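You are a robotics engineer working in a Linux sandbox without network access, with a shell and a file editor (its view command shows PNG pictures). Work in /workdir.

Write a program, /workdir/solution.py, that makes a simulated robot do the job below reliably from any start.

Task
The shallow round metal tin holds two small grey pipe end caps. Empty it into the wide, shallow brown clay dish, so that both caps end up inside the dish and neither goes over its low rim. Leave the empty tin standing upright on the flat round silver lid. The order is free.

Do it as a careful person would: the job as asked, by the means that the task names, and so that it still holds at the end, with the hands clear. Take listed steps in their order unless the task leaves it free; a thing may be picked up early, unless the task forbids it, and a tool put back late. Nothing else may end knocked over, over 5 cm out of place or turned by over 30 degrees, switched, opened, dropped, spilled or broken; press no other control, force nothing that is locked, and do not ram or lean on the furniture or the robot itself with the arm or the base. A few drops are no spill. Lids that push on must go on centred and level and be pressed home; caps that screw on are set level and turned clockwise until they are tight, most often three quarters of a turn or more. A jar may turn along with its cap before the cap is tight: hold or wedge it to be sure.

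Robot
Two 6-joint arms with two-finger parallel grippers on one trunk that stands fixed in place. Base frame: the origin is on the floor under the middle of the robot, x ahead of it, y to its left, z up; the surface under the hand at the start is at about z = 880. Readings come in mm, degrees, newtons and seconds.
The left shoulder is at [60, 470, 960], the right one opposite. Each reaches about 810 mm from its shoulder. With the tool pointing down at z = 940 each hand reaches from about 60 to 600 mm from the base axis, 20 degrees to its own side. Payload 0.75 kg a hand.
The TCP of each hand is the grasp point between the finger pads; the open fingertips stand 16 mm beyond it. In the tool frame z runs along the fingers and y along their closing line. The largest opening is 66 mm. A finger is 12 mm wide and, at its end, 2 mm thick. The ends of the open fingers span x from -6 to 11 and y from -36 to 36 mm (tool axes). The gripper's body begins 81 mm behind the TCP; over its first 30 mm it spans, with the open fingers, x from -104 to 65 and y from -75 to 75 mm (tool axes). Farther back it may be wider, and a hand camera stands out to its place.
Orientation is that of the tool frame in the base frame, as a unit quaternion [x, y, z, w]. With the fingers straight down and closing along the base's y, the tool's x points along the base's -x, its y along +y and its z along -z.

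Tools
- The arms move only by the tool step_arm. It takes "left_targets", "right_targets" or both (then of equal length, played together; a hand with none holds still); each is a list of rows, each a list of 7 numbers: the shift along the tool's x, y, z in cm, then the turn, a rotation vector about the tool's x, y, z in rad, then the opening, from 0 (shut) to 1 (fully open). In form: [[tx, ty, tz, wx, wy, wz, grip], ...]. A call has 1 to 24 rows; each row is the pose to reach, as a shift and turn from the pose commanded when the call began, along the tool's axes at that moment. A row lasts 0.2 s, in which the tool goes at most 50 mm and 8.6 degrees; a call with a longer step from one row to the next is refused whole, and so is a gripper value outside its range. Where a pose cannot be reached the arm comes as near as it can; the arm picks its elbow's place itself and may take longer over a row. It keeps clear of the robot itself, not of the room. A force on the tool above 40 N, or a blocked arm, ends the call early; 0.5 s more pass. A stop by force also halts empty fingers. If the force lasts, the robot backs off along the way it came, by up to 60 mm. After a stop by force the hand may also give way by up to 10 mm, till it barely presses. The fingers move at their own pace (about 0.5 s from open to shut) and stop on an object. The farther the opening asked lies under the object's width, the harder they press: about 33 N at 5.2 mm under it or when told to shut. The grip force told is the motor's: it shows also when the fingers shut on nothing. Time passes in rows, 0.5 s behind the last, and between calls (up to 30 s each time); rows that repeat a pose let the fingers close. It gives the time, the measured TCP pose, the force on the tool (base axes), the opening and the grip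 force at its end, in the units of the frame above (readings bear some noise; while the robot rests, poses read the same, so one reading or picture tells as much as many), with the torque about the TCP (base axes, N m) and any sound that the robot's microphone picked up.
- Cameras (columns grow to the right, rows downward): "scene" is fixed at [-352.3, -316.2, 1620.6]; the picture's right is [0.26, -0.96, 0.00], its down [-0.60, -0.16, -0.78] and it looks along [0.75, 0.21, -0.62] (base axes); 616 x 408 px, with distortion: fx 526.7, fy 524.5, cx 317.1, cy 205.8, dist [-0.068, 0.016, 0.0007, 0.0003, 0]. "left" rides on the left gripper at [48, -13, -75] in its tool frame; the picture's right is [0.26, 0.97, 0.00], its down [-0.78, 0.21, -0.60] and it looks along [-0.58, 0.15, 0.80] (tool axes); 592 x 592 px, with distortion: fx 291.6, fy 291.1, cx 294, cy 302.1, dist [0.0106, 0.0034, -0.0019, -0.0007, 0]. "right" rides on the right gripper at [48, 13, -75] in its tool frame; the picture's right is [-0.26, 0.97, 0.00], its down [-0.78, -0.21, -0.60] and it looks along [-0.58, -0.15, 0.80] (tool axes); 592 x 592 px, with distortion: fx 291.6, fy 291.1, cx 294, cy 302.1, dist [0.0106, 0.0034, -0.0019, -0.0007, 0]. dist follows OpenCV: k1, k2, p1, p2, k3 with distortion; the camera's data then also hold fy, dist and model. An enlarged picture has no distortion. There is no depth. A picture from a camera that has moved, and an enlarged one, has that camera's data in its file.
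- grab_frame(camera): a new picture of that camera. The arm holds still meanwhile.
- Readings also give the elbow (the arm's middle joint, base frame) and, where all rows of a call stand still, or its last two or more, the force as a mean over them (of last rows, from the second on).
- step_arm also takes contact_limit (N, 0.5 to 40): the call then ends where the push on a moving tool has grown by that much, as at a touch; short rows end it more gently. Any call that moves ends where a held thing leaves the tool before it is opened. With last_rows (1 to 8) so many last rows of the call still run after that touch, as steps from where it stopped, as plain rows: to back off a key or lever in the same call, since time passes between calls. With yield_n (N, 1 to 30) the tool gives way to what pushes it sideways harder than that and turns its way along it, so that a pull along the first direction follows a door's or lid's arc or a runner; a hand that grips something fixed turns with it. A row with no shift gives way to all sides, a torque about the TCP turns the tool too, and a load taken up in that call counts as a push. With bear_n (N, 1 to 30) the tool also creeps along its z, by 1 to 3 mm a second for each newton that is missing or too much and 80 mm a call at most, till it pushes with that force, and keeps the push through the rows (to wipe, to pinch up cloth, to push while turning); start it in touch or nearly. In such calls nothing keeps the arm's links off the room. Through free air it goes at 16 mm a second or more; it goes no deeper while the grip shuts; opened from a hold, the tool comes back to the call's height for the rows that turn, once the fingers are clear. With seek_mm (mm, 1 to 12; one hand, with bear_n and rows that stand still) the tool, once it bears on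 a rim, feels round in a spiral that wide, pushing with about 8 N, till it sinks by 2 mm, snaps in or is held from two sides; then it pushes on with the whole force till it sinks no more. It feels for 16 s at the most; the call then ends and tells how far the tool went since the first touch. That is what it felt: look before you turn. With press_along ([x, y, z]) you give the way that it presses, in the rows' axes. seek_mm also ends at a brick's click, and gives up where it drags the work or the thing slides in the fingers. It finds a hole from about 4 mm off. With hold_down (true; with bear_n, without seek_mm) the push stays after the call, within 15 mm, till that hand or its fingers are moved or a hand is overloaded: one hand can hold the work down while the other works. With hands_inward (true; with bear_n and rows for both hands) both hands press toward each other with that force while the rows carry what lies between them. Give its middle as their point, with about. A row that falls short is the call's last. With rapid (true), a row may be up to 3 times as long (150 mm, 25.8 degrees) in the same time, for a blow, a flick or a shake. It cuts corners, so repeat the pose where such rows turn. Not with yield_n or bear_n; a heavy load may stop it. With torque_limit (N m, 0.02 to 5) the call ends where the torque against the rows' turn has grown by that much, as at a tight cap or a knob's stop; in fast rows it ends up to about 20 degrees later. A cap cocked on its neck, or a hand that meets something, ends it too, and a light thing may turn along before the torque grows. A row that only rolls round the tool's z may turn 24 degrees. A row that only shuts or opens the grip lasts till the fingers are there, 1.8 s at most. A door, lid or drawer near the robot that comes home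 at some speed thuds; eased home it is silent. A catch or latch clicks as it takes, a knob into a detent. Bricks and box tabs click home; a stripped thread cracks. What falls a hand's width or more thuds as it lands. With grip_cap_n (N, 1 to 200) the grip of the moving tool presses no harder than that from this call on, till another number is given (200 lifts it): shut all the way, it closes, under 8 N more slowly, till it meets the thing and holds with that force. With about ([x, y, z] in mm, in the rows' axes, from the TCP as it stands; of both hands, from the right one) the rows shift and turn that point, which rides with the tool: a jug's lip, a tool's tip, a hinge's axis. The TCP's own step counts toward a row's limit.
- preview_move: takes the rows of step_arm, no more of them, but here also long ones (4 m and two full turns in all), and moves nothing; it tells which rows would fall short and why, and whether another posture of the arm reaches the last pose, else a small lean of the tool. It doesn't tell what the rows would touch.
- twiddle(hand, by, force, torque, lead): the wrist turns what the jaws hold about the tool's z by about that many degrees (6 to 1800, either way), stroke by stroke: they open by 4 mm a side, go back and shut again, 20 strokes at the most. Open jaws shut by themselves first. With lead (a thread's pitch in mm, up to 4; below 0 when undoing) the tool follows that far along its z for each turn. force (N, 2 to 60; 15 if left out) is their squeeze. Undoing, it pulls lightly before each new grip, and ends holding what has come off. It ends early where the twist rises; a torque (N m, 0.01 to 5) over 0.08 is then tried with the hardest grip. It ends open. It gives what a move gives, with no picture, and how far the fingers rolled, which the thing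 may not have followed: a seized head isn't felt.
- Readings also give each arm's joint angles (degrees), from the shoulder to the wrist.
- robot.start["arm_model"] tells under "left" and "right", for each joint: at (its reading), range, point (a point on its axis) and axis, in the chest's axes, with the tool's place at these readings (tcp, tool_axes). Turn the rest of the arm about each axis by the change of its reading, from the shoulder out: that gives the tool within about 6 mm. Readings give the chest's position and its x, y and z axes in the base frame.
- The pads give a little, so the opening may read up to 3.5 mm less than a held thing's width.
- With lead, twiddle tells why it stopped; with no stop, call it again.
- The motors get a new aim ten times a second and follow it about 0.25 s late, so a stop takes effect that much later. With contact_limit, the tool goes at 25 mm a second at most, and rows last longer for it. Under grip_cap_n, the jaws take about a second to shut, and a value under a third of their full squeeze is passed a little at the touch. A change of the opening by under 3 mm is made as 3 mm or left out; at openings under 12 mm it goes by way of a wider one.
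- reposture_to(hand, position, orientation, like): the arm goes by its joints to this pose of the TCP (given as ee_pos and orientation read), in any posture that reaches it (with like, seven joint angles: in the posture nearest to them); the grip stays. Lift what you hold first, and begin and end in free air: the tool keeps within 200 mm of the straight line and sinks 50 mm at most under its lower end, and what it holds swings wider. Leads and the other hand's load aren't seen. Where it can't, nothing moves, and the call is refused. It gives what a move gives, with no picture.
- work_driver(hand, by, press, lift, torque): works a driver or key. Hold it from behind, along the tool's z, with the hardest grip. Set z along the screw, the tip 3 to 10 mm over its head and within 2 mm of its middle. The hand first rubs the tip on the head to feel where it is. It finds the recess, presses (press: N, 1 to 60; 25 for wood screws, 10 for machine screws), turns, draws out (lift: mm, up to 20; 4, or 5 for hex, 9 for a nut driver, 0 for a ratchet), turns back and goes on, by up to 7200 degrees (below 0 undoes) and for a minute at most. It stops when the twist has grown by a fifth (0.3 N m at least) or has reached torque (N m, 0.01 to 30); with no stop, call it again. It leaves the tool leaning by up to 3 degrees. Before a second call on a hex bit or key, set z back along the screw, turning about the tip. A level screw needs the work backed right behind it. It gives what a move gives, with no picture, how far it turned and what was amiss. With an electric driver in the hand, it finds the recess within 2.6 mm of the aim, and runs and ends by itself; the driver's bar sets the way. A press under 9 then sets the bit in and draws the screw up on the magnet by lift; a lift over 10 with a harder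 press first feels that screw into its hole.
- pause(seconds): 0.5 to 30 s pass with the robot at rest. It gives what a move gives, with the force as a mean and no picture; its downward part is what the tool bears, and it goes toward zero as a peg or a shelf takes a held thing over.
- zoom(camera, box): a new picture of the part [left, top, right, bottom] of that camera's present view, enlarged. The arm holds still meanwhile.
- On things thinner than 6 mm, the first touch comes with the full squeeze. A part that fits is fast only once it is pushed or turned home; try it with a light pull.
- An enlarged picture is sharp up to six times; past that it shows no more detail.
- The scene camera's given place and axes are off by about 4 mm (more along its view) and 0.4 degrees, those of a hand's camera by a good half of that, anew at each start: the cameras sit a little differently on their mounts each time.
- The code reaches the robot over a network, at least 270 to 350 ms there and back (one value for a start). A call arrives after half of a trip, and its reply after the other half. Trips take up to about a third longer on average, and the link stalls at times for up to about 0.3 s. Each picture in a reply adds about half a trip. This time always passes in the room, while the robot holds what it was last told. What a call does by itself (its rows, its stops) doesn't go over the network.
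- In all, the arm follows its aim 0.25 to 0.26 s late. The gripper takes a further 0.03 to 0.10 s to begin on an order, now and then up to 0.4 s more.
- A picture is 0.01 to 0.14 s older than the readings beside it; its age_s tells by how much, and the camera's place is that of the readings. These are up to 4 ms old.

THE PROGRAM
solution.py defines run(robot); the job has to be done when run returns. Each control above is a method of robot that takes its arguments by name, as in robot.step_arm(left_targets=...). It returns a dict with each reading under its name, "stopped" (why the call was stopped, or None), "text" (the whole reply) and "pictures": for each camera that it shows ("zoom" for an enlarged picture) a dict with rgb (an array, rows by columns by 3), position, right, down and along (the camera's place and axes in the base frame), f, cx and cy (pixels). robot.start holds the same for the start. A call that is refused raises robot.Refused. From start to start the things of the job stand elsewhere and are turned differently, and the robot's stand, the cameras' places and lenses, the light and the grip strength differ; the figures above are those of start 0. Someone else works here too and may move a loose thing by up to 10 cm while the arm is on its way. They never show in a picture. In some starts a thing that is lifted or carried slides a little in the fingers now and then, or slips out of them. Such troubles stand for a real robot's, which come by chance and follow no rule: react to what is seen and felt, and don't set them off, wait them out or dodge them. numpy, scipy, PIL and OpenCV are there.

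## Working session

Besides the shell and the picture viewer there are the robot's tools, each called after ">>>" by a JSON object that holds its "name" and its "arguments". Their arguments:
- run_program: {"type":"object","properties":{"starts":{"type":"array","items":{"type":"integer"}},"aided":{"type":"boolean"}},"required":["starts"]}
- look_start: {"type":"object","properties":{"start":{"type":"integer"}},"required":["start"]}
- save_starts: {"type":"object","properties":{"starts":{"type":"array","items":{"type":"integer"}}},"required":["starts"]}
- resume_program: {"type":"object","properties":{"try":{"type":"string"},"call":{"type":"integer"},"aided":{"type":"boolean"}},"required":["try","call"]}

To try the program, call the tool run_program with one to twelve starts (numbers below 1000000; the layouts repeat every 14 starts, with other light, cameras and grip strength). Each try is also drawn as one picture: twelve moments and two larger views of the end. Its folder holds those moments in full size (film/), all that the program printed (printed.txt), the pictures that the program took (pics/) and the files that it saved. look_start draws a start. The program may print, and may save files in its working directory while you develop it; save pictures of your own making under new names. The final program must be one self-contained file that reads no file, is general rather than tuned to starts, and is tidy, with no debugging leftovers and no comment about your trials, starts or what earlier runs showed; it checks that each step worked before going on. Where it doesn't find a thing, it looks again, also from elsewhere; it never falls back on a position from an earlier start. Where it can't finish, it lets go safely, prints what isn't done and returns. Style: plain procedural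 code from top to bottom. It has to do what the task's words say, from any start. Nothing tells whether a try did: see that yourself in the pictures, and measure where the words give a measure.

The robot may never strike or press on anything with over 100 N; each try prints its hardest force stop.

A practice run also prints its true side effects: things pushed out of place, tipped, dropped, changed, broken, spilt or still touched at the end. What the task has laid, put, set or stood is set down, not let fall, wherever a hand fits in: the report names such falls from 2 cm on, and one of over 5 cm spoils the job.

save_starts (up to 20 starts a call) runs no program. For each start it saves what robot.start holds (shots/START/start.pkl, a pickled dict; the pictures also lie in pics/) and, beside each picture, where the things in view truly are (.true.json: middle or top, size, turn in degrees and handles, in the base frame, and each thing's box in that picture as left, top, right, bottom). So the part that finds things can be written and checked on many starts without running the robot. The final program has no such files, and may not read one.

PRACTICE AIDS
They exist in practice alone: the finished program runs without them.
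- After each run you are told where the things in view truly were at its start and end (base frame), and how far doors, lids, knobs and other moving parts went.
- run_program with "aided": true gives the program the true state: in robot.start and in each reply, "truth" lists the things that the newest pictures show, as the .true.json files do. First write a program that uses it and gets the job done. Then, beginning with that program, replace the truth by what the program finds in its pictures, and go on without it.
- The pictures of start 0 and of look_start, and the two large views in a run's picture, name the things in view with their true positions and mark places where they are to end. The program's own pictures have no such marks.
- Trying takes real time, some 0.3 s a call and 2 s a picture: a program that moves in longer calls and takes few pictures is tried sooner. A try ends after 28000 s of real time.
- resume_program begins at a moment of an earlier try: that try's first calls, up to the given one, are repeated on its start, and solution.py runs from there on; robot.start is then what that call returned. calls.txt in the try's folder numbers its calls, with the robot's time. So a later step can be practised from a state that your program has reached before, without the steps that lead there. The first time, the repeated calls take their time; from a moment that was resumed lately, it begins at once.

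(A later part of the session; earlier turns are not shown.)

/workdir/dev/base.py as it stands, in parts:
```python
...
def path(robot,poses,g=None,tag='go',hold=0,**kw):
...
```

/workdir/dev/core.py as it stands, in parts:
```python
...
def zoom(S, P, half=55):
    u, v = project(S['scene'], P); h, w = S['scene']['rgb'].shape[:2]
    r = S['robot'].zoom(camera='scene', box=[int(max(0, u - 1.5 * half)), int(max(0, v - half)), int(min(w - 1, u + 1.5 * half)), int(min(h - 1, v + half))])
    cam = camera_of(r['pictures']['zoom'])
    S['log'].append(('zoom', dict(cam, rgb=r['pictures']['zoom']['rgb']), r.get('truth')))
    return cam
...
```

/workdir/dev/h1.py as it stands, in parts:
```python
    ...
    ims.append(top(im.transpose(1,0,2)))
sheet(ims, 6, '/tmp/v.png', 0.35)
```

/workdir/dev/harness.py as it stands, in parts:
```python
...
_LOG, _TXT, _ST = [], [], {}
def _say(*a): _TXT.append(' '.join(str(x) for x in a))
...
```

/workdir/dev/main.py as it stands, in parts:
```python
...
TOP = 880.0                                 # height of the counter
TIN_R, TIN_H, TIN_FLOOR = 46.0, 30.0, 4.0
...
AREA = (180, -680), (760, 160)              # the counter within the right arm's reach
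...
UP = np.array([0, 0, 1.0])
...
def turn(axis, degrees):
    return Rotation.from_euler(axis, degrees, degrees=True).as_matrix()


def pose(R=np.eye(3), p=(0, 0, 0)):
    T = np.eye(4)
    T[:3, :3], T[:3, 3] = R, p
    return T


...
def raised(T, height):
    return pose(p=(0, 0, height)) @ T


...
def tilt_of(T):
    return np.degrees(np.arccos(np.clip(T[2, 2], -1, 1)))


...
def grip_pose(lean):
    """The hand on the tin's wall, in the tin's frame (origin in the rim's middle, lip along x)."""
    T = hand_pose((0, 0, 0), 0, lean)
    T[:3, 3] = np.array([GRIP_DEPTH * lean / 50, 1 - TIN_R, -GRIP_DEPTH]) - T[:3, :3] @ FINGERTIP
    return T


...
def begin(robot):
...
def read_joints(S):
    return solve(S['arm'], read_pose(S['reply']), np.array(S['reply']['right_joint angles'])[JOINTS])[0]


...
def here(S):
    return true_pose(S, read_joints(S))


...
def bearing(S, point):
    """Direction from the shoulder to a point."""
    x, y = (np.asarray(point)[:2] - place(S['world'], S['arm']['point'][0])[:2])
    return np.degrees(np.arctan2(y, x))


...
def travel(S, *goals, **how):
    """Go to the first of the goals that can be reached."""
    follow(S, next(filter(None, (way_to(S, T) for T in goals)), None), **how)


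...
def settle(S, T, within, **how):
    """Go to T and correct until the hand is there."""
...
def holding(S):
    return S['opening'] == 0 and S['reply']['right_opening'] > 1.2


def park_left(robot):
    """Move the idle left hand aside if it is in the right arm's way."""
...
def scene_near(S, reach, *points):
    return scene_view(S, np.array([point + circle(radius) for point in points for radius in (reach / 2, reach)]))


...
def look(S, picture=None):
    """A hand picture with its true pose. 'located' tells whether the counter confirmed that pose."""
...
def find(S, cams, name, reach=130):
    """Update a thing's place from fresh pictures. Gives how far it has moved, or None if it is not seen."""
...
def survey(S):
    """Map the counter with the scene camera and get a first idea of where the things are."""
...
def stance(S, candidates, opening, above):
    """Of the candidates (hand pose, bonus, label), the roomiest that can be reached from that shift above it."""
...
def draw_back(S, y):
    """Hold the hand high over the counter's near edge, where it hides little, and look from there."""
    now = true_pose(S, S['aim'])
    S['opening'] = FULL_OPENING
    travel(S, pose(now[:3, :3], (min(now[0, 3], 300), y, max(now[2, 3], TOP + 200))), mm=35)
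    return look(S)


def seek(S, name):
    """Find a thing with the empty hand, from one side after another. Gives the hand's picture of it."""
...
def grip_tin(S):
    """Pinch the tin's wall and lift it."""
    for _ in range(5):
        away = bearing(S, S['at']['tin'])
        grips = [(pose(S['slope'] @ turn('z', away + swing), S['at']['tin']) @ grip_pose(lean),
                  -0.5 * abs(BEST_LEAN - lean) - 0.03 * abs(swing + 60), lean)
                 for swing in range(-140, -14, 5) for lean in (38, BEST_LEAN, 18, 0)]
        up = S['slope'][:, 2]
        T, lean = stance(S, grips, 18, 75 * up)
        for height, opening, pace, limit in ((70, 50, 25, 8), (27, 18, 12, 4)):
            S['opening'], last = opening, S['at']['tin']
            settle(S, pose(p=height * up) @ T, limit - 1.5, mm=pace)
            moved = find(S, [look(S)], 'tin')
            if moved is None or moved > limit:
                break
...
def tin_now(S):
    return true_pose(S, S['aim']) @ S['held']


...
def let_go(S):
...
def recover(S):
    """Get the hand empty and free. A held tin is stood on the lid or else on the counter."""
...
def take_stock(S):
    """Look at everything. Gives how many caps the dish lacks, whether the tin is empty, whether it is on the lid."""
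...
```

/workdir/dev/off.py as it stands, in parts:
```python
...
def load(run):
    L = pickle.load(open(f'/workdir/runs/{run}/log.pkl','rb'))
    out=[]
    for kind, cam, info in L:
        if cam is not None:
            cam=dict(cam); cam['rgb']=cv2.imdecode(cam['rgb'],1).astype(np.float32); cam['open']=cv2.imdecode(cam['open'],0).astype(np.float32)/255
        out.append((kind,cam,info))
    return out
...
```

View /workdir/runs/021_start74/film.png

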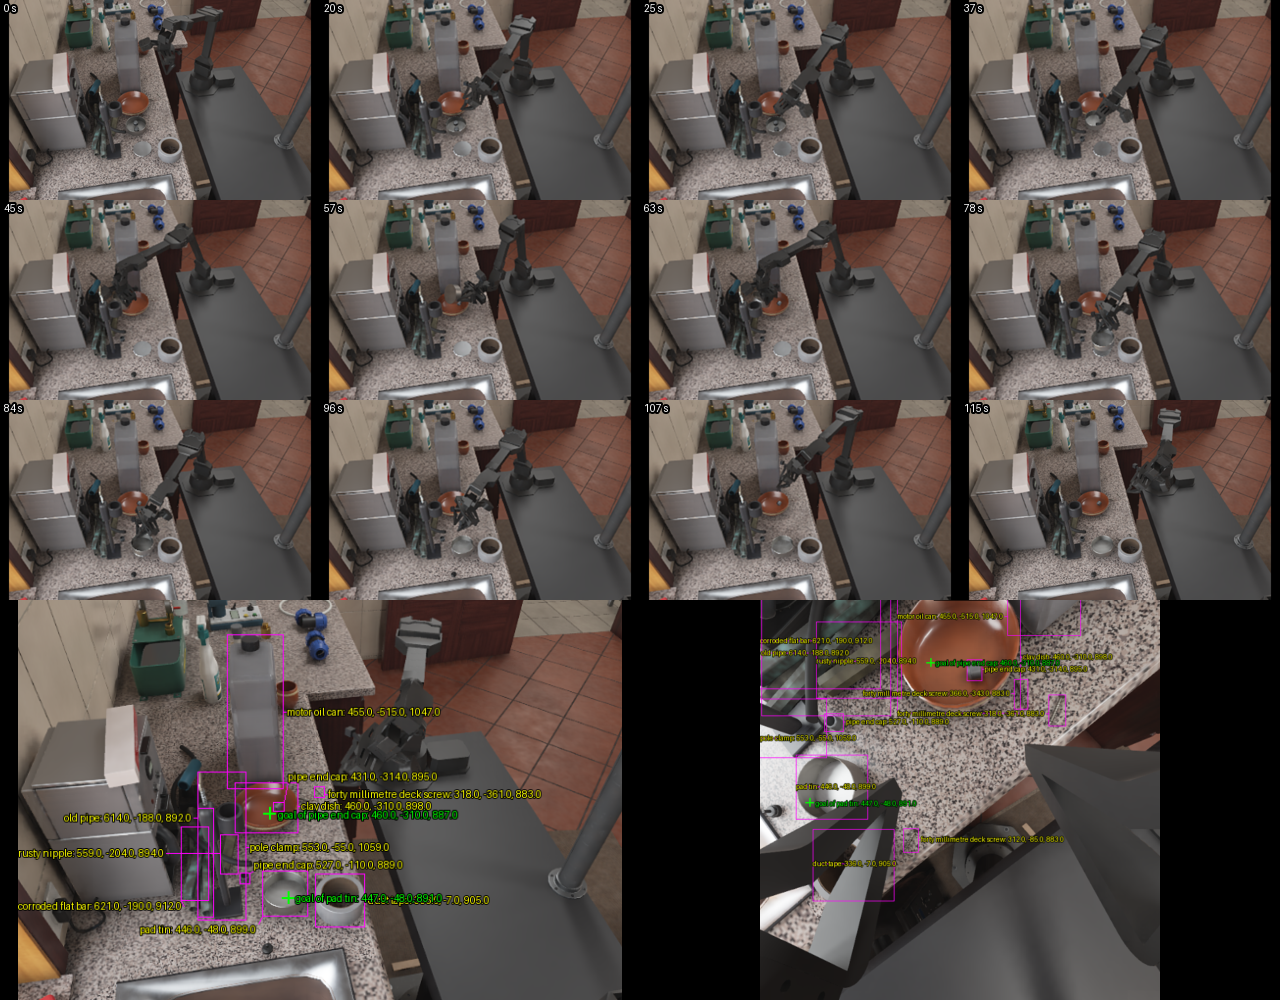

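```bash
cd /workdir && cat > dev/v5.py <<'E'
import sys, cv2, numpy as np
scale, cols = float(sys.argv[1]), int(sys.argv[2]); ims = []
for a in sys.argv[3:]:
    run, ids = a.split(':')
    for i in ids.split(','):
        import glob
        f = glob.glob(f'/workdir/runs/{run}/pics/{int(i):03d}_*.png')[0]
        im = cv2.imread(f); im = cv2.resize(im, None, fx=scale, fy=scale, interpolation=cv2.INTER_AREA); cv2.putText(im, f'{run[-2:]}:{i}', (3, 14), 0, 0.5, (0, 255, 255), 1); ims.append(im)
h = max(i.shape[0] for i in ims); w = max(i.shape[1] for i in ims)
W = np.zeros((h * ((len(ims) + cols - 1) // cols), w * cols, 3), np.uint8)
for k, i in enumerate(ims): W[(k // cols) * h:(k // cols) * h + i.shape[0], (k % cols) * w:(k % cols) * w + i.shape[1]] = i
cv2.imwrite('/tmp/v.png', W)
E
python3 dev/v5.py 0.55 4 021_start74:18,24,30,40 021_start70:17,24,29,39
```

```text
(no output)
```

View /tmp/v.png

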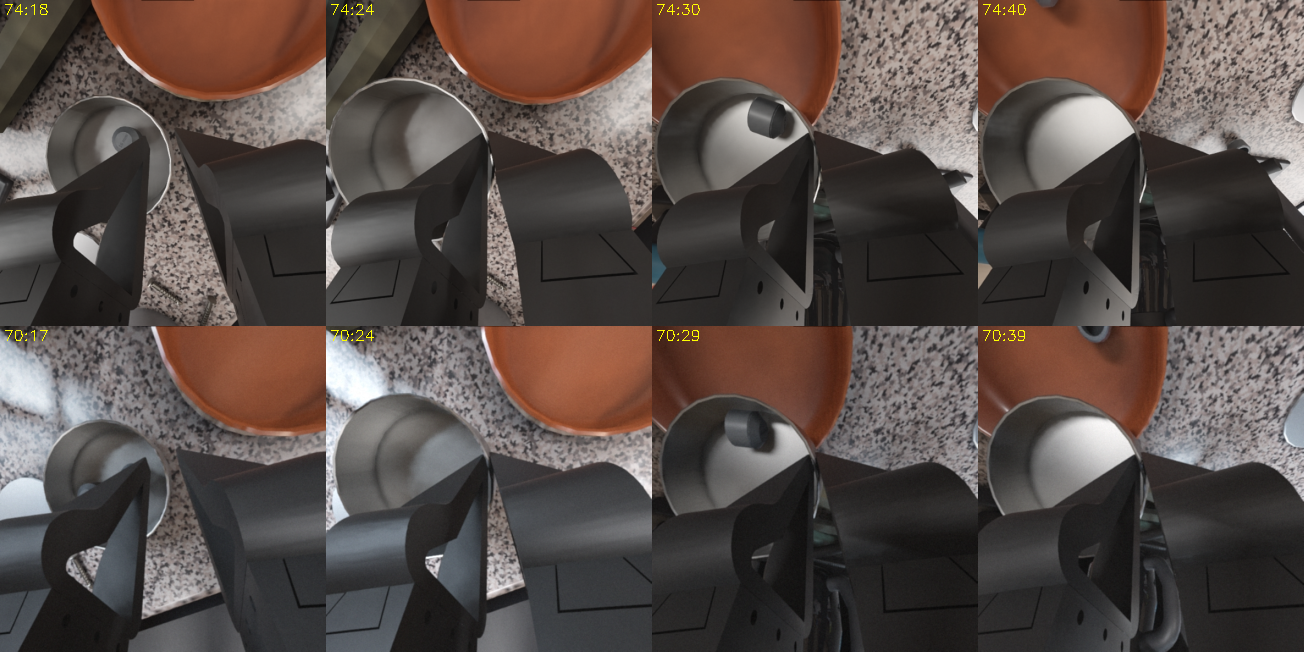

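```bash
cd /workdir && python3 dev/v5.py 0.7 3 021_start74:15,26,31 021_start70:15,25,30; grep -n "" runs/021_start74/calls.txt | sed -n 16,20p | cut -c1-200
```

```text
16:16 31.4 s step_arm
17:17 32.6 s step_arm
18:18 34.5 s step_arm
19:19 36.3 s step_arm
20:20 36.7 s grab_frame
```

View /tmp/v.png

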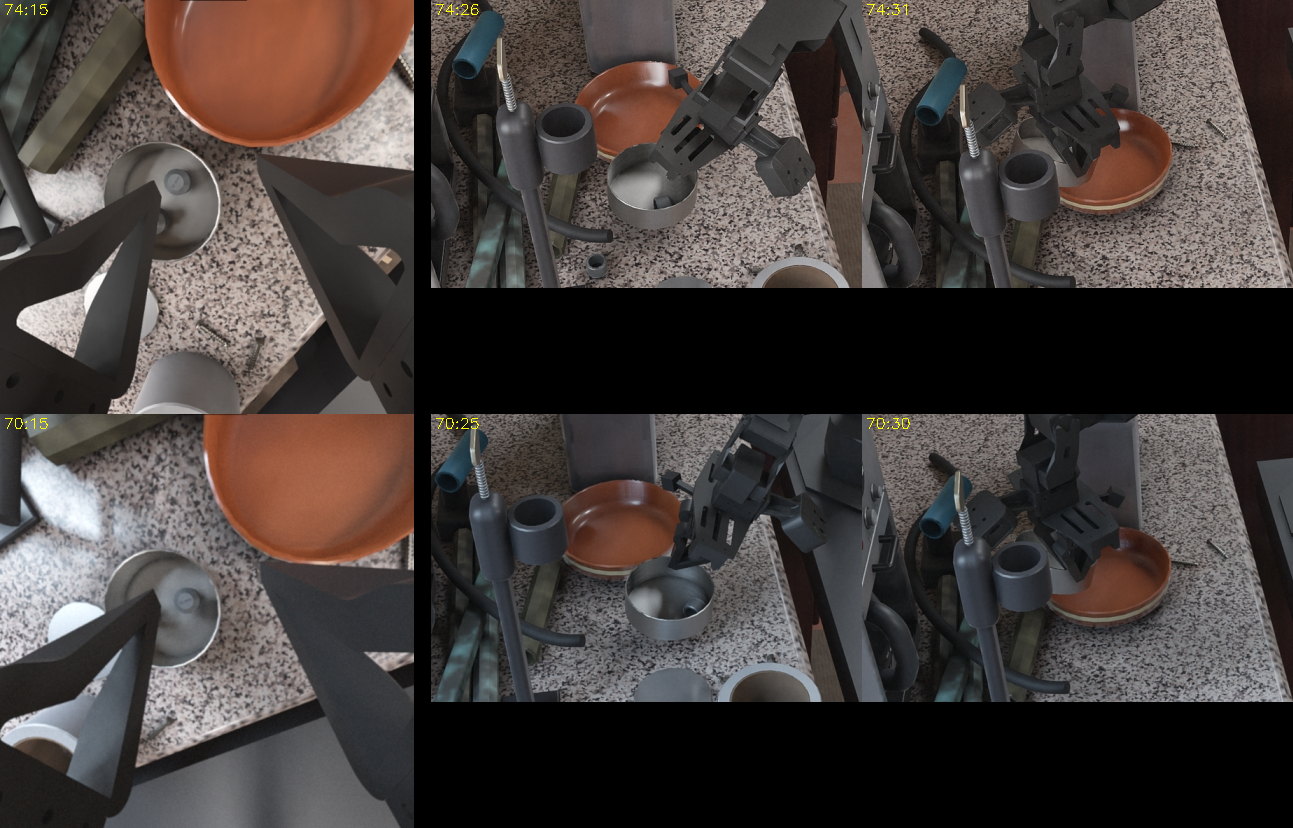

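```bash
cd /workdir; cat dev/x1.py; cat > solution.py <<'E'
import numpy as np
from scipy.spatial.transform import Rotation
def run(robot):
    def show(tag, r):
        z = robot.grab_frame(camera='right'); z2 = robot.zoom(camera='scene', box=[230, 150, 430, 283])
        tr = {}
        for t in (z.get('truth') or []) + (z2.get('truth') or []):
            if t['name'] in ('pad tin', 'pipe end cap'): tr[(t['name'][-3:], *map(int, t['centre']), t.get('tilt'))] = 1
        print(tag, np.round(r['right_ee_pos']).astype(int).tolist(), r['right_opening'], r['right_finger_force'], np.round(r['right_ft_force']).astype(int).tolist(), *tr)
    r = robot.start; show('before', r)
    r = robot.step_arm(right_targets=[[0] * 7] * 4, grip_cap_n=28); show('shut', r)
    up = Rotation.from_quat(r['right_orientation']).inv().apply([0, 0, 1])
    for k in range(3):
        r = robot.step_arm(right_targets=[[*map(float, up * d), 0, 0, 0, 0] for d in (0.8, 1.6, 1.6)]); show('up', r)
E
```

```text
def _run(robot):
    global GRIP_DEPTH, GRIP_FORCE, LEANS
    S = begin(robot); park_left(robot); survey(S)
    draw_back(S, S['at'].get('tin', np.mean(AREA, 0))[1] - 30)
    take_stock(S); home = np.r_[S['at']['tin'][:2], TOP]
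    sets = [(40, 14, 20), (30, 14, 20), (30, 17, 20), (30, 14, 30), (24, 16, 20), (24, 16, 30)]
    rng = np.random.default_rng(int(abs(robot.start['right_ee_pos'][0]) * 10))
    order = [sets[i] for i in np.r_[rng.permutation(6), rng.permutation(6)]]
    lines = []
    for lean, GRIP_DEPTH, GRIP_FORCE in order:
        LEANS = (lean,); ops, rys = [], []
        def note(m=False):
            ops.append(S['reply']['right_opening'])
            if m: rys.append(gap(inv(S['grip']) @ S['held'], np.eye(4))[[2, 4]].round().astype(int).tolist())
        try:
            recover(S); seek(S, 'tin'); S['blocked'] = []
            grip_tin(S, lean); note()
            floor = TOP + DISH_H + 10
            check(S, 'dish'); note(True)
            carry(S, tin_now(S), floor, mm=10)
            ready = next((tilt for tilt in (35, 45, 55, 65) if carry_route(S, pouring_pose(S, tilt), floor)), 72)
            carry(S, pouring_pose(S, ready), floor); note()
            tip(S, ready, 80, 6); S['reply'] = robot.pause(seconds=4); note()
            tip(S, 80, ready + 5, 7); carry(S, tin_now(S), floor, mm=10)
            measure_grip(S, look(S), scene_near(S, 55, tin_now(S)[:3, 3])); note(True)
            set_down(S, standing_pose(S, home)); end = ''
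        except Setback as e:
            end = str(e)[-50:]
        lines.append('%d %d %d | %s | %s %s' % (lean, GRIP_DEPTH, GRIP_FORCE, ops, rys, end))
        open('exp.txt', 'w').write('\n'.join(lines) + '\n')
```

>>> {"name": "resume_program", "arguments": {"try": "021_start74", "call": 17, "aided": true}}

```text
start 74: the program ran to its end; ended at 44 s after 14 calls; force stops 0; side effects: pad tin is still touched; picture: runs/022_start74/film.png
truly, at the start (base frame, mm): pipe end cap middle [460.0, -150.0, 893.0], turned -90.0 degrees; clay dish middle [460.0, -310.0, 898.0], turned -90.0 degrees; pipe end cap middle [460.0, -190.0, 893.0], turned -90.0 degrees; pad tin middle [460.0, -170.0, 895.0], turned -90.0 degrees; tin lid middle [447.0, -48.0, 882.0], turned -167.0 degrees; forty millimetre deck screw middle [318.0, -361.0, 883.0], turned -60.0 degrees; forty millimetre deck screw middle [366.0, -343.0, 883.0], turned -20.0 degrees; tap spout middle [632.0, 569.0, 976.0], turned to -40.0 degrees (shut -60.0, open 60.0); motor oil can middle [455.0, -515.0, 1047.0], turned -94.0 degrees; forty millimetre deck screw middle [312.0, -85.0, 883.0], turned -72.0 degrees; forty millimetre deck screw middle [355.0, -80.0, 883.0], turned -5.0 degrees; pole clamp middle [553.0, -55.0, 1059.0], turned -90.0 degrees; rusty nipple middle [559.0, -204.0, 894.0], turned -102.0 degrees; duct tape middle [336.0, -7.0, 905.0], turned -90.0 degrees; tap lever middle [726.0, 472.0, 998.0], turned to -0.0 degrees (shut 0.0, open 30.0); coffee maker stop button middle [671.0, -230.0, 1112.0], slid to -0.0 (shut 0.0, open 4.0)
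truly, at the end (base frame, mm): pipe end cap middle [461.0, -154.0, 908.0], turned -93.0 degrees; clay dish middle [460.0, -310.0, 898.0], turned -90.0 degrees; pipe end cap middle [459.0, -195.0, 909.0], turned -93.0 degrees; pad tin middle [461.0, -177.0, 910.0], turned -96.0 degrees; tin lid middle [447.0, -48.0, 882.0], turned -167.0 degrees; rusty nipple middle [559.0, -204.0, 894.0], turned -102.0 degrees; forty millimetre deck screw middle [355.0, -80.0, 883.0], turned -5.0 degrees; forty millimetre deck screw middle [312.0, -85.0, 883.0], turned -72.0 degrees; old pipe middle [614.0, -188.0, 892.0], turned -89.0 degrees; corroded flat bar middle [621.0, -190.0, 912.0], turned -102.0 degrees; duct tape middle [336.0, -7.0, 905.0], turned -90.0 degrees; corroded pipe middle [641.0, -195.0, 891.0], turned -89.0 degrees; pole clamp middle [553.0, -55.0, 1059.0], turned -90.0 degrees; black hose middle [638.0, -346.0, 913.0]; drip emitter middle [496.0, 69.0, 890.0], turned -90.0 degrees; sprinkler base middle [640.0, -393.0, 931.0], turned -90.0 degrees
truly, parts that move: tap spout turns from -60 (shut) to 60 (open) degrees: -40 at the start, -40 to -40 on the way, -40 at the end; tap lever turns from 0 (shut) to 30 (open) degrees: -0 at the start, -0 to -0 on the way, -0 at the end; coffee maker stop button slides from 0 (shut) to 4 (open) mm: -0 at the start, -0 to -0 on the way, -0 at the end; brew button slides from 0 (shut) to 4 (open) mm: -0 at the start, -0 to -0 on the way, -0 at the end
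before [428, -218, 902] 17.8 0.0 [2, 2, 5] ('cap', 460, -150, 893, 0) ('cap', 460, -190, 893, 0) ('tin', 460, -170, 895, 0)
shut [428, -218, 901] 2.8 26.6 [2, 3, 6] ('cap', 463, -152, 896, 3) ('cap', 460, -192, 895, 3) ('tin', 460, -172, 898, 3)
up [425, -220, 904] 2.8 26.7 [-5, -6, -6] ('cap', 460, -155, 899, 3) ('cap', 457, -195, 898, 3) ('tin', 457, -175, 900, 3)
up [426, -219, 915] 2.1 26.7 [0, 0, -8] ('cap', 460, -154, 893, 1) ('cap', 459, -194, 894, 1) ('tin', 460, -177, 896, 1) ('cap', 460, -154, 894, 1)
up [427, -219, 930] 1.8 27.4 [-1, 0, -8] ('cap', 461, -154, 907, 2) ('cap', 459, -195, 909, 2) ('tin', 461, -177, 910, 2) ('cap', 461, -154, 908, 2)
```

```bash
cd /workdir && cat > dev/j1.py <<'E'
import pickle, glob, os, sys, numpy as np
from numpy.linalg import norm
for d in sorted(sum([glob.glob('/workdir/runs/%s_*' % p) for p in sys.argv[1:]], [])):
    if not os.path.exists(d + '/log.pkl'): continue
    L = pickle.load(open(d + '/log.pkl', 'rb')); last = None; out = []
    for kind, c, info in L:
        if kind == 'stance' or not info['truth']: continue
        tin = [t for t in info['truth'] if t['name'] == 'pad tin']
        if not tin: continue
        tin = tin[0]; caps = [np.array(t['centre']) - tin['centre'] for t in info['truth'] if t['name'] == 'pipe end cap']
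        if info['held'] is None: last = caps, tin; new = True
        elif last and new and kind == 'scene':
            new = False; inside = [p for p in last[0] if norm(p) < 42]
            if inside: out.append('%d/%d:%s z%d t%d' % (len(inside), len(caps), ','.join('%d' % min([norm(p - q) for q in caps] + [999]) for p in inside), tin['centre'][2] - last[1]['centre'][2], tin['tilt']))
    print(os.path.basename(d)[1:].replace('start', ''), ' | '.join(out))
E
python3 dev/j1.py 012 013 015 017 018 019 020; for s in 38 48 59 63; do head -3 runs/017_start$s/exp.txt; done
```

```text
12_19 2/2:0,2 z40 t1
12_44 2/2:2,2 z38 t3
12_45 2/2:2,2 z41 t2
12_46 2/2:8,3 z40 t6
13_47 2/2:0,1 z37 t1
13_48 2/2:13,2 z0 t0 | 2/2:3,1 z43 t5
13_49 2/2:1,2 z43 t1
13_50 2/2:1,2 z42 t1
13_51 2/2:1,2 z39 t7
13_52 2/2:2,1 z40 t1
13_53 2/2:1,1 z42 t4
13_54 2/2:2,2 z40 t1
13_55 2/2:1,2 z42 t4
13_56 2/2:2,2 z42 t2
15_38 2/2:6,4 z45 t3
15_46 2/2:0,2 z43 t3
15_48 2/2:1,1 z43 t3
15_55 2/2:0,1 z40 t4
17_38 2/2:3,1 z46 t4 | 2/2:1,0 z40 t1 | 2/2:1,1 z38 t0 | 2/2:1,1 z41 t1 | 2/2:1,2 z42 t5 | 2/2:21,12 z40 t3 | 2/2:4,3 z44 t1 | 2/2:6,5 z40 t7 | 2/2:2,3 z43 t2 | 2/2:1,1 z44 t1 | 2/2:10,7 z45 t1 | 2/2:4,2 z44 t6
17_48 2/2:1,1 z45 t3 | 2/2:16,5 z42 t1 | 2/2:45,37 z41 t5 | 2/2:1,7 z45 t5 | 2/2:2,1 z40 t0 | 2/2:22,2 z47 t5 | 2/2:6,2 z43 t4 | 2/2:0,0 z41 t0 | 2/2:7,1 z43 t2 | 2/2:18,4 z44 t6 | 2/2:50,33 z44 t4 | 2/2:2,2 z42 t0
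17_59 2/2:1,1 z42 t1 | 2/2:0,0 z41 t1 | 2/2:60,54 z41 t11 | 2/2:2,1 z43 t2 | 2/2:0,1 z43 t2 | 2/2:1,2 z42 t5 | 2/2:4,3 z44 t5 | 2/2:1,1 z46 t1 | 2/2:1,1 z39 t1 | 2/2:3,6 z38 t3 | 2/2:4,13 z38 t1 | 2/2:11,29 z41 t2
17_63 2/2:1,1 z45 t1 | 2/2:1,1 z42 t1 | 2/2:48,38 z34 t6 | 2/2:28,38 z39 t2 | 2/2:0,0 z40 t0 | 2/2:0,0 z38 t0 | 2/2:1,3 z41 t0 | 2/2:1,1 z41 t1 | 2/2:6,5 z47 t6 | 2/2:0,0 z41 t0 | 2/2:1,1 z40 t1 | 2/2:23,23 z40 t3
18_58 2/2:0,0 z38 t1
18_59 2/2:1,1 z43 t1
18_62 2/2:1,1 z40 t1
18_63 2/2:0,1 z41 t2
18_65 2/2:1,3 z39 t1
19_46 2/2:11,48 z39 t5 | 1/2:32 z10 t19 | 1/2:5 z36 t5
19_47 2/2:1,1 z40 t2
19_49 2/2:1,1 z42 t2
19_50 2/2:1,1 z45 t2
19_51 2/2:1,1 z41 t4
19_52 2/2:2,1 z43 t3
20_46 2/2:7,3 z47 t6 | 2/2:10,9 z23 t7
20_47 2/2:1,0 z38 t2 | 2/2:3,3 z49 t5
20_48 2/2:1,1 z41 t3 | 2/2:8,8 z36 t21
20_49 2/2:2,1 z41 t3
20_50 2/2:1,1 z39 t3
24 16 30 | [2.8, 2.8, 2.8, 2.8, 2.8] | [[4, 0], [3, -1]] 
40 14 20 | [5.6, 5.6, 5.6, 4.6, 4.6] | [[3, 1], [-1, -8]] 
30 14 30 | [4.3, 4.3, 4.0, 4.0, 4.0] | [[3, 0], [1, -5]] 
30 14 20 | [2.8, 2.8, 2.4, 2.4, 2.4] | [[3, 0], [1, -6]] 
40 14 20 | [5.9, 5.9, 5.9, 5.9, 5.9] | [[3, -1], [2, 0]] 
24 16 20 | [3.8, 3.8, 3.8, 3.8, 3.8] | [[2, -3], [0, -8]] 
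24 16 30 | [2.4, 2.4, 2.2, 2.2, 2.2] | [[4, 2], [0, -2]] 
24 16 20 | [3.2, 3.2, 3.2, 3.2, 3.2] | [[3, 0], [2, -2]] 
30 14 20 | [3.6, 3.6, 3.2, 3.1, 3.1] | [[0, -9], [-3, -15]] 
30 14 20 | [3.6, 3.6, 2.9, 2.7, 2.4] | [[1, -1], [-2, -7]] 
30 17 20 | [4.6, 4.6, 4.1, 4.1, 4.1] | [[-1, -2], [0, -4]] 
24 16 30 | [3.2, 3.2, 3.1, 3.1, 3.1] | [[1, -8], [-1, -5]] 
```

```bash
cd /workdir && python3 dev/j1.py 017 > /tmp/j.txt && python3 - <<'E'
import collections
R=collections.defaultdict(list)
for line in open('/tmp/j.txt'):
    s=line.split()[0][3:]; gs=line.split(' ',1)[1].split('|'); ex=open(f'/workdir/runs/017_start{s}/exp.txt').read().strip().split('\n')
    for g,e in zip(gs,ex):
        R[e.split('|')[0]].append('%s(%s)'%(max(map(int,g.split(':')[1].split()[0].split(','))), e.split('[')[1].split(',')[0]))
for k,v in sorted(R.items()): print(k,*v)
E
grep -h "opening" runs/020_start47/texts.txt | head -0; sed -n '/^#1[789] /,/^#2[0] /p' runs/019_start46/texts.txt | cut -c1-260 | head -30
```

```text
24 16 20  21(2.6) 6(3.0) 45(3.8) 50(2.8) 0(3.2) 6(3.6) 0(3.2) 1(4.2)
24 16 30  3(2.8) 3(3.7) 2(3.8) 7(3.8) 1(2.4) 1(2.9) 48(3.2) 3(4.1)
30 14 20  1(4.6) 4(4.0) 1(2.8) 0(4.5) 60(3.6) 4(3.2) 1(3.6) 6(2.7)
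30 14 30  1(4.3) 1(4.4) 7(2.8) 2(4.2) 2(4.1) 29(4.1) 0(4.1) 0(4.4)
30 17 20  2(3.4) 10(4.0) 22(4.5) 6(3.1) 2(5.3) 13(4.8) 1(4.6) 1(5.3)
40 14 20  1(5.6) 4(5.8) 16(5.9) 18(3.8) 1(6.0) 1(5.8) 38(5.4) 23(5.3)
#17 step_arm rows 4: clock: 34.5
left_ee_pos: [396.7, 470.5, 1100.3]
left_orientation: [-0.001, 1.0, -0.002, -0.005]
left_ft_force: [-0.7, -0.6, 0.0]
left_mean force: [-0.04, -0.06, 0.06]
left_torque: [0.04, 0.03, 0.0]
left_opening: 66.0
left_finger_force: 0.0
left_joint angles: [-0.2, -3.5, 0.0, 86.4, 0.2, 97.8, -0.2]
left_elbow: [101.0, 470.2, 1262.9]
right_ee_pos: [428.8, -218.9, 901.4]
right_orientation: [0.889, -0.4, 0.19, 0.119]
right_ft_force: [2.1, 3.2, 6.5]
right_mean force: [2.41, 2.28, 6.46]
right_torque: [-0.14, 0.25, -0.09]
right_opening: 2.8
right_finger_force: 32.7
right_joint angles: [45.3, 25.4, 0.0, 89.2, -26.7, 73.0, -76.6]
right_elbow: [188.0, -340.0, 1206.3]
right joints allow a turn about the tool's z of: [250.0, -90.0]
chest position: [-0.0, 0.1, 960.0]
chest axes: [[1.0, 0.0, 0.0001], [0.0, 1.0, 0.0], [-0.0001, 0.0, 1.0]]
#18 step_arm rows 5: clock: 36.8
left_ee_pos: [396.8, 470.5, 1100.3]
left_orientation: [-0.001, 1.0, -0.002, -0.005]
left_ft_force: [-0.7, -0.3, -0.3]
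left_torque: [0.01, 0.0, 0.05]
left_opening: 66.0
left_finger_force: 0.1
left_joint angles: [-0.2, -3.5, 0.0, 86.4, 0.2, 97.8, -0.2]
```

```bash
cd /workdir; cat > dev/x3.py <<'E'

def _state(S):
    tr = S['reply'].get('truth') or []
    tin = [t for t in tr if t['name'] == 'pad tin']
    caps = [(np.array(t['centre']), t['tilt']) for t in tr if t['name'] == 'pipe end cap']
    return (np.array(tin[0]['centre']), tin[0]['tilt'], caps, here(S)[:3, 3]) if tin else None
def _diff(a, b):
    if a is None or b is None: return '?'
    moves = [min([norm((p - a[0] - q + b[0])[:2]) + 100 * (abs(t - u) > 30) for q, u in b[2]] + [999]) for p, t in a[2] if norm(p - a[0]) < 45]
    return 'z%d t%d c%s' % ((b[0] - a[0] - b[3] + a[3])[2], b[1], '/'.join('%d' % m for m in moves))
_sf = set_fingers
def set_fingers(S, opening):
    if opening == 0: _ST['a'] = _state(S)
    _sf(S, opening)
    if opening == 0: _ST['b'] = _state(S); _ST['op'] = (S['reply']['right_opening'], S['reply']['right_finger_force'], S['reply']['right_ft_force'][2])
def _run(robot):
    global GRIP_DEPTH, GRIP_FORCE, BEST_LEAN
    S = begin(robot); park_left(robot); survey(S)
    draw_back(S, S['at'].get('tin', np.mean(AREA, 0))[1] - 30)
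    take_stock(S); lines = []; home = np.r_[S['at']['tin'][:2], TOP + TIN_H]
    for BEST_LEAN, GRIP_DEPTH, GRIP_FORCE in SETS:
        try:
            S['blocked'] = []
            grip_tin(S); c = _state(S); op = S['reply']['right_opening']; lean = 180 - tilt_of(S['grip'])
            line = 'shut %.1f %.0fN %s | up %.1f %s' % (_ST['op'][0], _ST['op'][1], _diff(_ST['a'], _ST['b']), op, _diff(_ST['b'], c))
            T = pose(tin_now(S)[:3, :3], home) @ inv(S['held'])
            travel(S, raised(T, 8), mm=10); travel(S, raised(T, 0), mm=3, free=False); let_go(S)
            tin = _state(S)
            if tin: S['at']['tin'] = np.r_[tin[0][:2] + S.setdefault('shift', S['at']['tin'][:2] - tin[0][:2]), TOP + TIN_H]
        except Setback as e:
            line, lean = str(e)[-40:], 0
            try: recover(S); seek(S, 'tin')
            except Setback: break
        lines.append('%d %d %d | %s' % (round(lean), GRIP_DEPTH, GRIP_FORCE, line))
        open('exp.txt', 'w').write('\n'.join(lines) + '\n')
E
sed 's/for lean in (38, BEST_LEAN, 18, 0)/for lean in (BEST_LEAN,)/' dev/main.py > /tmp/m.py
(cat /tmp/m.py dev/harness.py; echo "SETS=[(28,17,28)]*10"; cat dev/x3.py) > solution.py
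```

```text
(no output)
```

>>> {"name": "run_program", "arguments": {"starts": [74,70,66], "aided": true}}

```text
start 74: the program ran to its end; ended at 238 s after 134 calls; force stops 0; side effects: none; picture: runs/023_start74/film.png
truly, at the start (base frame, mm): pipe end cap middle [460.0, -150.0, 893.0], turned -90.0 degrees; clay dish middle [460.0, -310.0, 898.0], turned -90.0 degrees; pipe end cap middle [460.0, -190.0, 893.0], turned -90.0 degrees; pad tin middle [460.0, -170.0, 895.0], turned -90.0 degrees; tin lid middle [447.0, -48.0, 882.0], turned -167.0 degrees; forty millimetre deck screw middle [318.0, -361.0, 883.0], turned -60.0 degrees; forty millimetre deck screw middle [366.0, -343.0, 883.0], turned -20.0 degrees; tap spout middle [632.0, 569.0, 976.0], turned to -40.0 degrees (shut -60.0, open 60.0); motor oil can middle [455.0, -515.0, 1047.0], turned -94.0 degrees; forty millimetre deck screw middle [312.0, -85.0, 883.0], turned -72.0 degrees; forty millimetre deck screw middle [355.0, -80.0, 883.0], turned -5.0 degrees; pole clamp middle [553.0, -55.0, 1059.0], turned -90.0 degrees; rusty nipple middle [559.0, -204.0, 894.0], turned -102.0 degrees; duct tape middle [336.0, -7.0, 905.0], turned -90.0 degrees; tap lever middle [726.0, 472.0, 998.0], turned to -0.0 degrees (shut 0.0, open 30.0); coffee maker stop button middle [671.0, -230.0, 1112.0], slid to -0.0 (shut 0.0, open 4.0)
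truly, at the end (base frame, mm): pipe end cap middle [481.0, -14.0, 891.0], turned -144.0 degrees; clay dish middle [460.0, -310.0, 898.0], turned -90.0 degrees; pipe end cap middle [469.0, -182.0, 895.0], turned -54.0 degrees; pad tin middle [464.0, -174.0, 895.0], turned -93.0 degrees; tin lid middle [447.0, -48.0, 882.0], turned -167.0 degrees; rusty nipple middle [559.0, -204.0, 894.0], turned -102.0 degrees; forty millimetre deck screw middle [355.0, -80.0, 883.0], turned -5.0 degrees; forty millimetre deck screw middle [366.0, -343.0, 883.0], turned -20.0 degrees; forty millimetre deck screw middle [312.0, -85.0, 883.0], turned -72.0 degrees; corroded flat bar middle [621.0, -190.0, 912.0], turned -102.0 degrees; old pipe middle [614.0, -188.0, 892.0], turned -89.0 degrees; pole clamp middle [553.0, -55.0, 1059.0], turned -90.0 degrees; corroded pipe middle [641.0, -195.0, 891.0], turned -89.0 degrees; duct tape middle [336.0, -7.0, 905.0], turned -90.0 degrees; black hose middle [638.0, -346.0, 913.0]; coffee maker stop button middle [671.0, -230.0, 1112.0], slid to -0.0 (shut 0.0, open 4.0)
truly, parts that move: tap spout turns from -60 (shut) to 60 (open) degrees: -40 at the start, -40 to -40 on the way, -40 at the end; tap lever turns from 0 (shut) to 30 (open) degrees: -0 at the start, -0 to -0 on the way, -0 at the end; coffee maker stop button slides from 0 (shut) to 4 (open) mm: -0 at the start, -0 to -0 on the way, -0 at the end; brew button slides from 0 (shut) to 4 (open) mm: -0 at the start, -0 to -0 on the way, -0 at the end

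start 70: the program ran to its end; ended at 240 s after 130 calls; force stops 0; side effects: none; picture: runs/023_start70/film.png
truly, at the start (base frame, mm): pipe end cap middle [367.0, -139.0, 893.0], turned -94.0 degrees; clay dish middle [410.0, -310.0, 898.0], turned -90.0 degrees; pipe end cap middle [363.0, -179.0, 893.0], turned -94.0 degrees; pad tin middle [365.0, -159.0, 895.0], turned -94.0 degrees; tin lid middle [375.0, -66.0, 882.0], turned -90.0 degrees; motor oil can middle [405.0, -515.0, 1047.0], turned -94.0 degrees; forty millimetre deck screw middle [268.0, -361.0, 883.0], turned -60.0 degrees; forty millimetre deck screw middle [316.0, -343.0, 883.0], turned -20.0 degrees; tap spout middle [582.0, 569.0, 976.0], turned to -40.0 degrees (shut -60.0, open 60.0); tap lever middle [676.0, 472.0, 998.0], turned to -0.0 degrees (shut 0.0, open 30.0); rusty nipple middle [509.0, -204.0, 894.0], turned -102.0 degrees; black hose middle [588.0, -345.0, 913.0]; coffee maker stop button middle [621.0, -230.0, 1112.0], slid to -0.0 (shut 0.0, open 4.0); sprinkler base middle [590.0, -393.0, 931.0], turned -90.0 degrees; brew button middle [623.0, -190.0, 1112.0], slid to -0.0 (shut 0.0, open 4.0); corroded flat bar middle [571.0, -190.0, 912.0], turned -102.0 degrees
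truly, at the end (base frame, mm): pipe end cap middle [368.0, -138.0, 893.0], turned -109.0 degrees; clay dish middle [410.0, -310.0, 898.0], turned -90.0 degrees; pipe end cap middle [358.0, -166.0, 893.0], turned -110.0 degrees; pad tin middle [366.0, -160.0, 895.0], turned -120.0 degrees; tin lid middle [375.0, -66.0, 882.0], turned -90.0 degrees; forty millimetre deck screw middle [262.0, -85.0, 883.0], turned -72.0 degrees; forty millimetre deck screw middle [316.0, -343.0, 883.0], turned -20.0 degrees; rusty nipple middle [509.0, -204.0, 894.0], turned -102.0 degrees; duct tape middle [286.0, -7.0, 905.0], turned -90.0 degrees; pole clamp middle [503.0, -55.0, 1059.0], turned -90.0 degrees; corroded flat bar middle [571.0, -190.0, 912.0], turned -102.0 degrees; old pipe middle [564.0, -188.0, 892.0], turned -89.0 degrees; tap spout middle [582.0, 569.0, 976.0], turned to -40.0 degrees (shut -60.0, open 60.0); corroded pipe middle [591.0, -195.0, 891.0], turned -89.0 degrees; black hose middle [588.0, -345.0, 913.0]; tap lever middle [676.0, 472.0, 998.0], turned to -0.0 degrees (shut 0.0, open 30.0)
truly, parts that move: tap spout turns from -60 (shut) to 60 (open) degrees: -40 at the start, -40 to -40 on the way, -40 at the end; tap lever turns from 0 (shut) to 30 (open) degrees: -0 at the start, -0 to -0 on the way, -0 at the end; coffee maker stop button slides from 0 (shut) to 4 (open) mm: -0 at the start, -0 to -0 on the way, -0 at the end; brew button slides from 0 (shut) to 4 (open) mm: -0 at the start, -0 to -0 on the way, -0 at the end

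start 66: the program ran to its end; ended at 256 s after 136 calls; force stops 0; side effects: none; picture: runs/023_start66/film.png
truly, at the start (base frame, mm): pipe end cap middle [460.0, -150.0, 893.0], turned -90.0 degrees; clay dish middle [460.0, -310.0, 898.0], turned -90.0 degrees; pipe end cap middle [460.0, -190.0, 893.0], turned -90.0 degrees; pad tin middle [460.0, -170.0, 895.0], turned -90.0 degrees; tin lid middle [452.0, -45.0, 882.0], turned -179.0 degrees; forty millimetre deck screw middle [366.0, -343.0, 883.0], turned -20.0 degrees; forty millimetre deck screw middle [318.0, -361.0, 883.0], turned -60.0 degrees; forty millimetre deck screw middle [312.0, -85.0, 883.0], turned -72.0 degrees; tap spout middle [632.0, 569.0, 976.0], turned to -40.0 degrees (shut -60.0, open 60.0); forty millimetre deck screw middle [355.0, -80.0, 883.0], turned -5.0 degrees; motor oil can middle [455.0, -515.0, 1047.0], turned -94.0 degrees; rusty nipple middle [559.0, -204.0, 894.0], turned -102.0 degrees; pole clamp middle [553.0, -55.0, 1059.0], turned -90.0 degrees; duct tape middle [336.0, -7.0, 905.0], turned -90.0 degrees; tap lever middle [726.0, 472.0, 998.0], turned to -0.0 degrees (shut 0.0, open 30.0); coffee maker stop button middle [671.0, -230.0, 1112.0], slid to -0.0 (shut 0.0, open 4.0)
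truly, at the end (base frame, mm): pipe end cap middle [535.0, -189.0, 889.0], turned 162.0 degrees; clay dish middle [460.0, -310.0, 898.0], turned -90.0 degrees; pipe end cap middle [466.0, -148.0, 893.0], turned -162.0 degrees; pad tin middle [460.0, -172.0, 895.0], turned -116.0 degrees; tin lid middle [452.0, -45.0, 882.0], turned -179.0 degrees; rusty nipple middle [559.0, -204.0, 894.0], turned -102.0 degrees; forty millimetre deck screw middle [355.0, -80.0, 883.0], turned -5.0 degrees; forty millimetre deck screw middle [366.0, -343.0, 883.0], turned -20.0 degrees; forty millimetre deck screw middle [312.0, -85.0, 883.0], turned -72.0 degrees; corroded flat bar middle [621.0, -190.0, 912.0], turned -102.0 degrees; old pipe middle [614.0, -188.0, 892.0], turned -89.0 degrees; pole clamp middle [553.0, -55.0, 1059.0], turned -90.0 degrees; forty millimetre deck screw middle [318.0, -361.0, 883.0], turned -60.0 degrees; duct tape middle [336.0, -7.0, 905.0], turned -90.0 degrees; corroded pipe middle [641.0, -195.0, 891.0], turned -89.0 degrees; black hose middle [638.0, -345.0, 913.0]
truly, parts that move: tap spout turns from -60 (shut) to 60 (open) degrees: -40 at the start, -40 to -40 on the way, -40 at the end; tap lever turns from 0 (shut) to 30 (open) degrees: -0 at the start, -0 to -0 on the way, -0 at the end; coffee maker stop button slides from 0 (shut) to 4 (open) mm: -0 at the start, -0 to -0 on the way, -0 at the end; brew button slides from 0 (shut) to 4 (open) mm: -0 at the start, -0 to -0 on the way, -0 at the end
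```

```bash
cd /workdir; for s in 74 70 66; do echo $s; cut -d'|' -f2- runs/023_start$s/exp.txt; done
```

```text
74
 shut 2.8 28N z2 t2 c2/1 | up 2.8 z0 t3 c1/1
 shut 2.8 27N z2 t2 c2/0 | up 2.8 z0 t3 c0/1
 shut 3.5 27N z0 t0 c1/1 | up 3.5 z0 t0 c1/1
 shut 3.1 27N z0 t1 c1/2 | up 3.1 z0 t1 c1/1
 shut 2.8 27N z0 t1 c0/1 | up 2.8 z-1 t7 c9/5
 shut 2.8 27N z2 t3 c106 | up 2.8 z1 t3 c1
 shut 3.5 27N z0 t0 c1 | up 3.5 z0 t0 c0
 shut 3.1 27N z1 t1 c4 | up 3.1 z0 t1 c1
 shut 3.1 26N z1 t1 c3 | up 3.1 z0 t1 c0
 shut 3.1 27N z1 t1 c1 | up 2.8 z-3 t11 c117
70
 shut 3.6 30N z0 t0 c2/1 | up 3.6 z0 t1 c1/0
 shut 3.8 30N z0 t1 c3/2 | up 3.8 z0 t0 c1/1
 shut 3.8 30N z1 t1 c4/1 | up 3.8 z0 t1 c1/1
 shut 3.2 30N z1 t2 c1/1 | up 3.2 z3 t5 c0/1
 shut 2.8 30N z1 t2 c0/1 | up 2.6 z0 t2 c1/0
 shut 2.2 30N z2 t2 c1/1 | up 2.2 z0 t2 c1/1
 shut 2.2 30N z1 t1 c1/0 | up 2.2 z0 t1 c0/0
 shut 2.8 30N z0 t0 c1/0 | up 2.8 z0 t0 c1/1
 shut 2.8 30N z1 t0 c0/1 | up 2.8 z0 t0 c1/1
 shut 3.2 30N z0 t0 c0/1 | up 3.2 z0 t1 c1/0
66
 shut 2.7 33N z1 t1 c1/1 | up 2.7 z0 t1 c0/0
 shut 2.7 33N z1 t1 c0/0 | up 2.7 z0 t1 c1/1
 shut 3.9 33N z0 t0 c0/1 | up 3.6 z0 t3 c1/0
 shut 3.3 30N z1 t1 c0/0 | up 3.3 z0 t0 c0/1
 shut 3.3 33N z0 t0 c0/0 | up 2.7 z-3 t10 c118/144
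 shut 2.7 33N z2 t2 c1 | up 2.4 z-1 t4 c9
 shut 4.2 32N z0 t1 c0 | up 4.2 z0 t0 c0
 shut 3.9 31N z2 t3 c2 | up 3.9 z1 t4 c1
 shut 3.0 33N z3 t6 c8 | up 3.0 z0 t5 c1
 shut 2.7 33N z3 t3 c1 | up 2.7 z0 t3 c0
```

```bash
cd /workdir; cat > dev/x4.py <<'E'

def _state(S):
    tr = S['reply'].get('truth') or []
    tin = [t for t in tr if t['name'] == 'pad tin']
    caps = [(np.array(t['centre']), t['tilt']) for t in tr if t['name'] == 'pipe end cap']
    return (np.array(tin[0]['centre']), tin[0]['tilt'], caps, here(S)[:3, 3], S['reply']['right_opening'], S['reply']['right_finger_force']) if tin else None
def _run(robot):
    global GRIP_DEPTH, GRIP_FORCE
    S = begin(robot); park_left(robot); survey(S)
    draw_back(S, S['at'].get('tin', np.mean(AREA, 0))[1] - 30)
    take_stock(S); out = []; home = np.r_[S['at']['tin'][:2], TOP + TIN_H]
    rng = np.random.default_rng(int(abs(robot.start['right_ee_pos'][0]) * 10))
    away = bearing(S, home)
    grips = [(pose(turn('z', away + swing), home) @ grip_pose(28), -0.03 * abs(swing + 60), swing) for swing in range(-140, -14, 5)]
    T, swing = stance(S, grips, 18, 75 * UP)
    for height, opening in ((70, 50), (27, 18)):
        S['opening'] = opening; settle(S, raised(T, height), 3); find(S, [look(S)], 'tin')
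    S['reply'] = robot.pause(seconds=0.5); scene_near(S, 60, home)
    S['reply'] = robot.pause(seconds=0.5)
    shift = S['at']['tin'][:2] - _state(S)[0][:2]
    for k in np.concatenate([rng.permutation(len(SETS)) for _ in range(REPEAT)]):
        lean, GRIP_DEPTH, GRIP_FORCE, how = SETS[k]
        try:
            at = np.r_[_state(S)[0][:2] + shift, TOP + TIN_H]
            T = pose(turn('z', away + swing + rng.uniform(-9, 9)), at + np.r_[rng.normal(0, 0.7, 2), 0]) @ grip_pose(lean)
            S['opening'] = 18
            travel(S, raised(T, 27), mm=20); travel(S, T, mm=6, free=False); settle(S, T, 2)
            a = _state(S); set_fingers(S, 0); b = _state(S)
            S['grip'] = S['held'] = inv(grip_pose(lean))
            more = lift(S, T, how); c = _state(S)
            out.append((SETS[k], a, b, c, more)); _pk.dump(out, open('exp.pkl', 'wb'))
            T[:2, 3] += home[:2] - at[:2]
            if holding(S): travel(S, raised(T, 9), mm=12); travel(S, raised(T, 1), mm=3, free=False)
            set_fingers(S, 18); S['held'] = None; S['aim'] = read_joints(S)
            travel(S, raised(T, 27), mm=12)
        except Setback as e:
            _say('setback', e); S['held'] = None; set_fingers(S, 24); S['aim'] = read_joints(S); travel(S, raised(here(S), 30))
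        if _state(S) is None or _state(S)[1] > 5: break
def lift(S, T, how):
    travel(S, raised(T, 40), mm=10)
E
cat > dev/xs.py <<'E'
import pickle, glob, sys, collections, numpy as np
from numpy.linalg import norm
def moves(a, b):
    return [min([norm((p - a[0] - q + b[0])[:2]) + 100 * (abs(t - u) > 30) + 1000 * (norm(q - b[0]) > 50) for q, u in b[2] if norm(q - b[0]) < 50] + [999]) for p, t in a[2] if norm(p - a[0]) < 45 and (t < 20 or t > 160)]
def inside(a): return sum(norm(p - a[0]) < 47 for p, t in a[2])
R = collections.defaultdict(list)
for f in sorted(sum([glob.glob(f'/workdir/runs/{r}_*/exp.pkl') for r in sys.argv[1:]], [])):
    for cfg, a, b, c, more in pickle.load(open(f, 'rb')):
        if a and b and c: R[cfg].append((f.split('start')[1].split('/')[0], a, b, c, more))
for cfg, rows in sorted(R.items()):
    ev = []
    for s, a, b, c, more in rows:
        for tag, u, v in (('P', a, b), ('L', b, c)):
            z = (v[0] - u[0] - v[3] + u[3])[2]; m = max(moves(u, v) + [0])
            if abs(v[1] - u[1]) >= 5 or abs(z) > 4 or m > 6 or inside(v) < inside(u): ev.append('%s%s:z%d,t%d,c%d%s' % (s, tag, z, v[1], m, '!OUT' * (inside(v) < inside(u))))
    print(cfg, 'n', len(rows), 'standing', sum(bool(moves(a, a)) for _, a, *_ in rows), 'F %.0f' % np.mean([b[5] for _, a, b, *_ in rows]), 'tilt %.1f' % np.mean([c[1] for _, a, b, c, _ in rows]), *ev)
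E
(cat dev/main.py dev/harness.py; echo "SETS=[(28,17,7,0),(28,17,12,0),(28,17,18,0)]; REPEAT=10"; cat dev/x4.py) > solution.py
```

```text
(no output)
```

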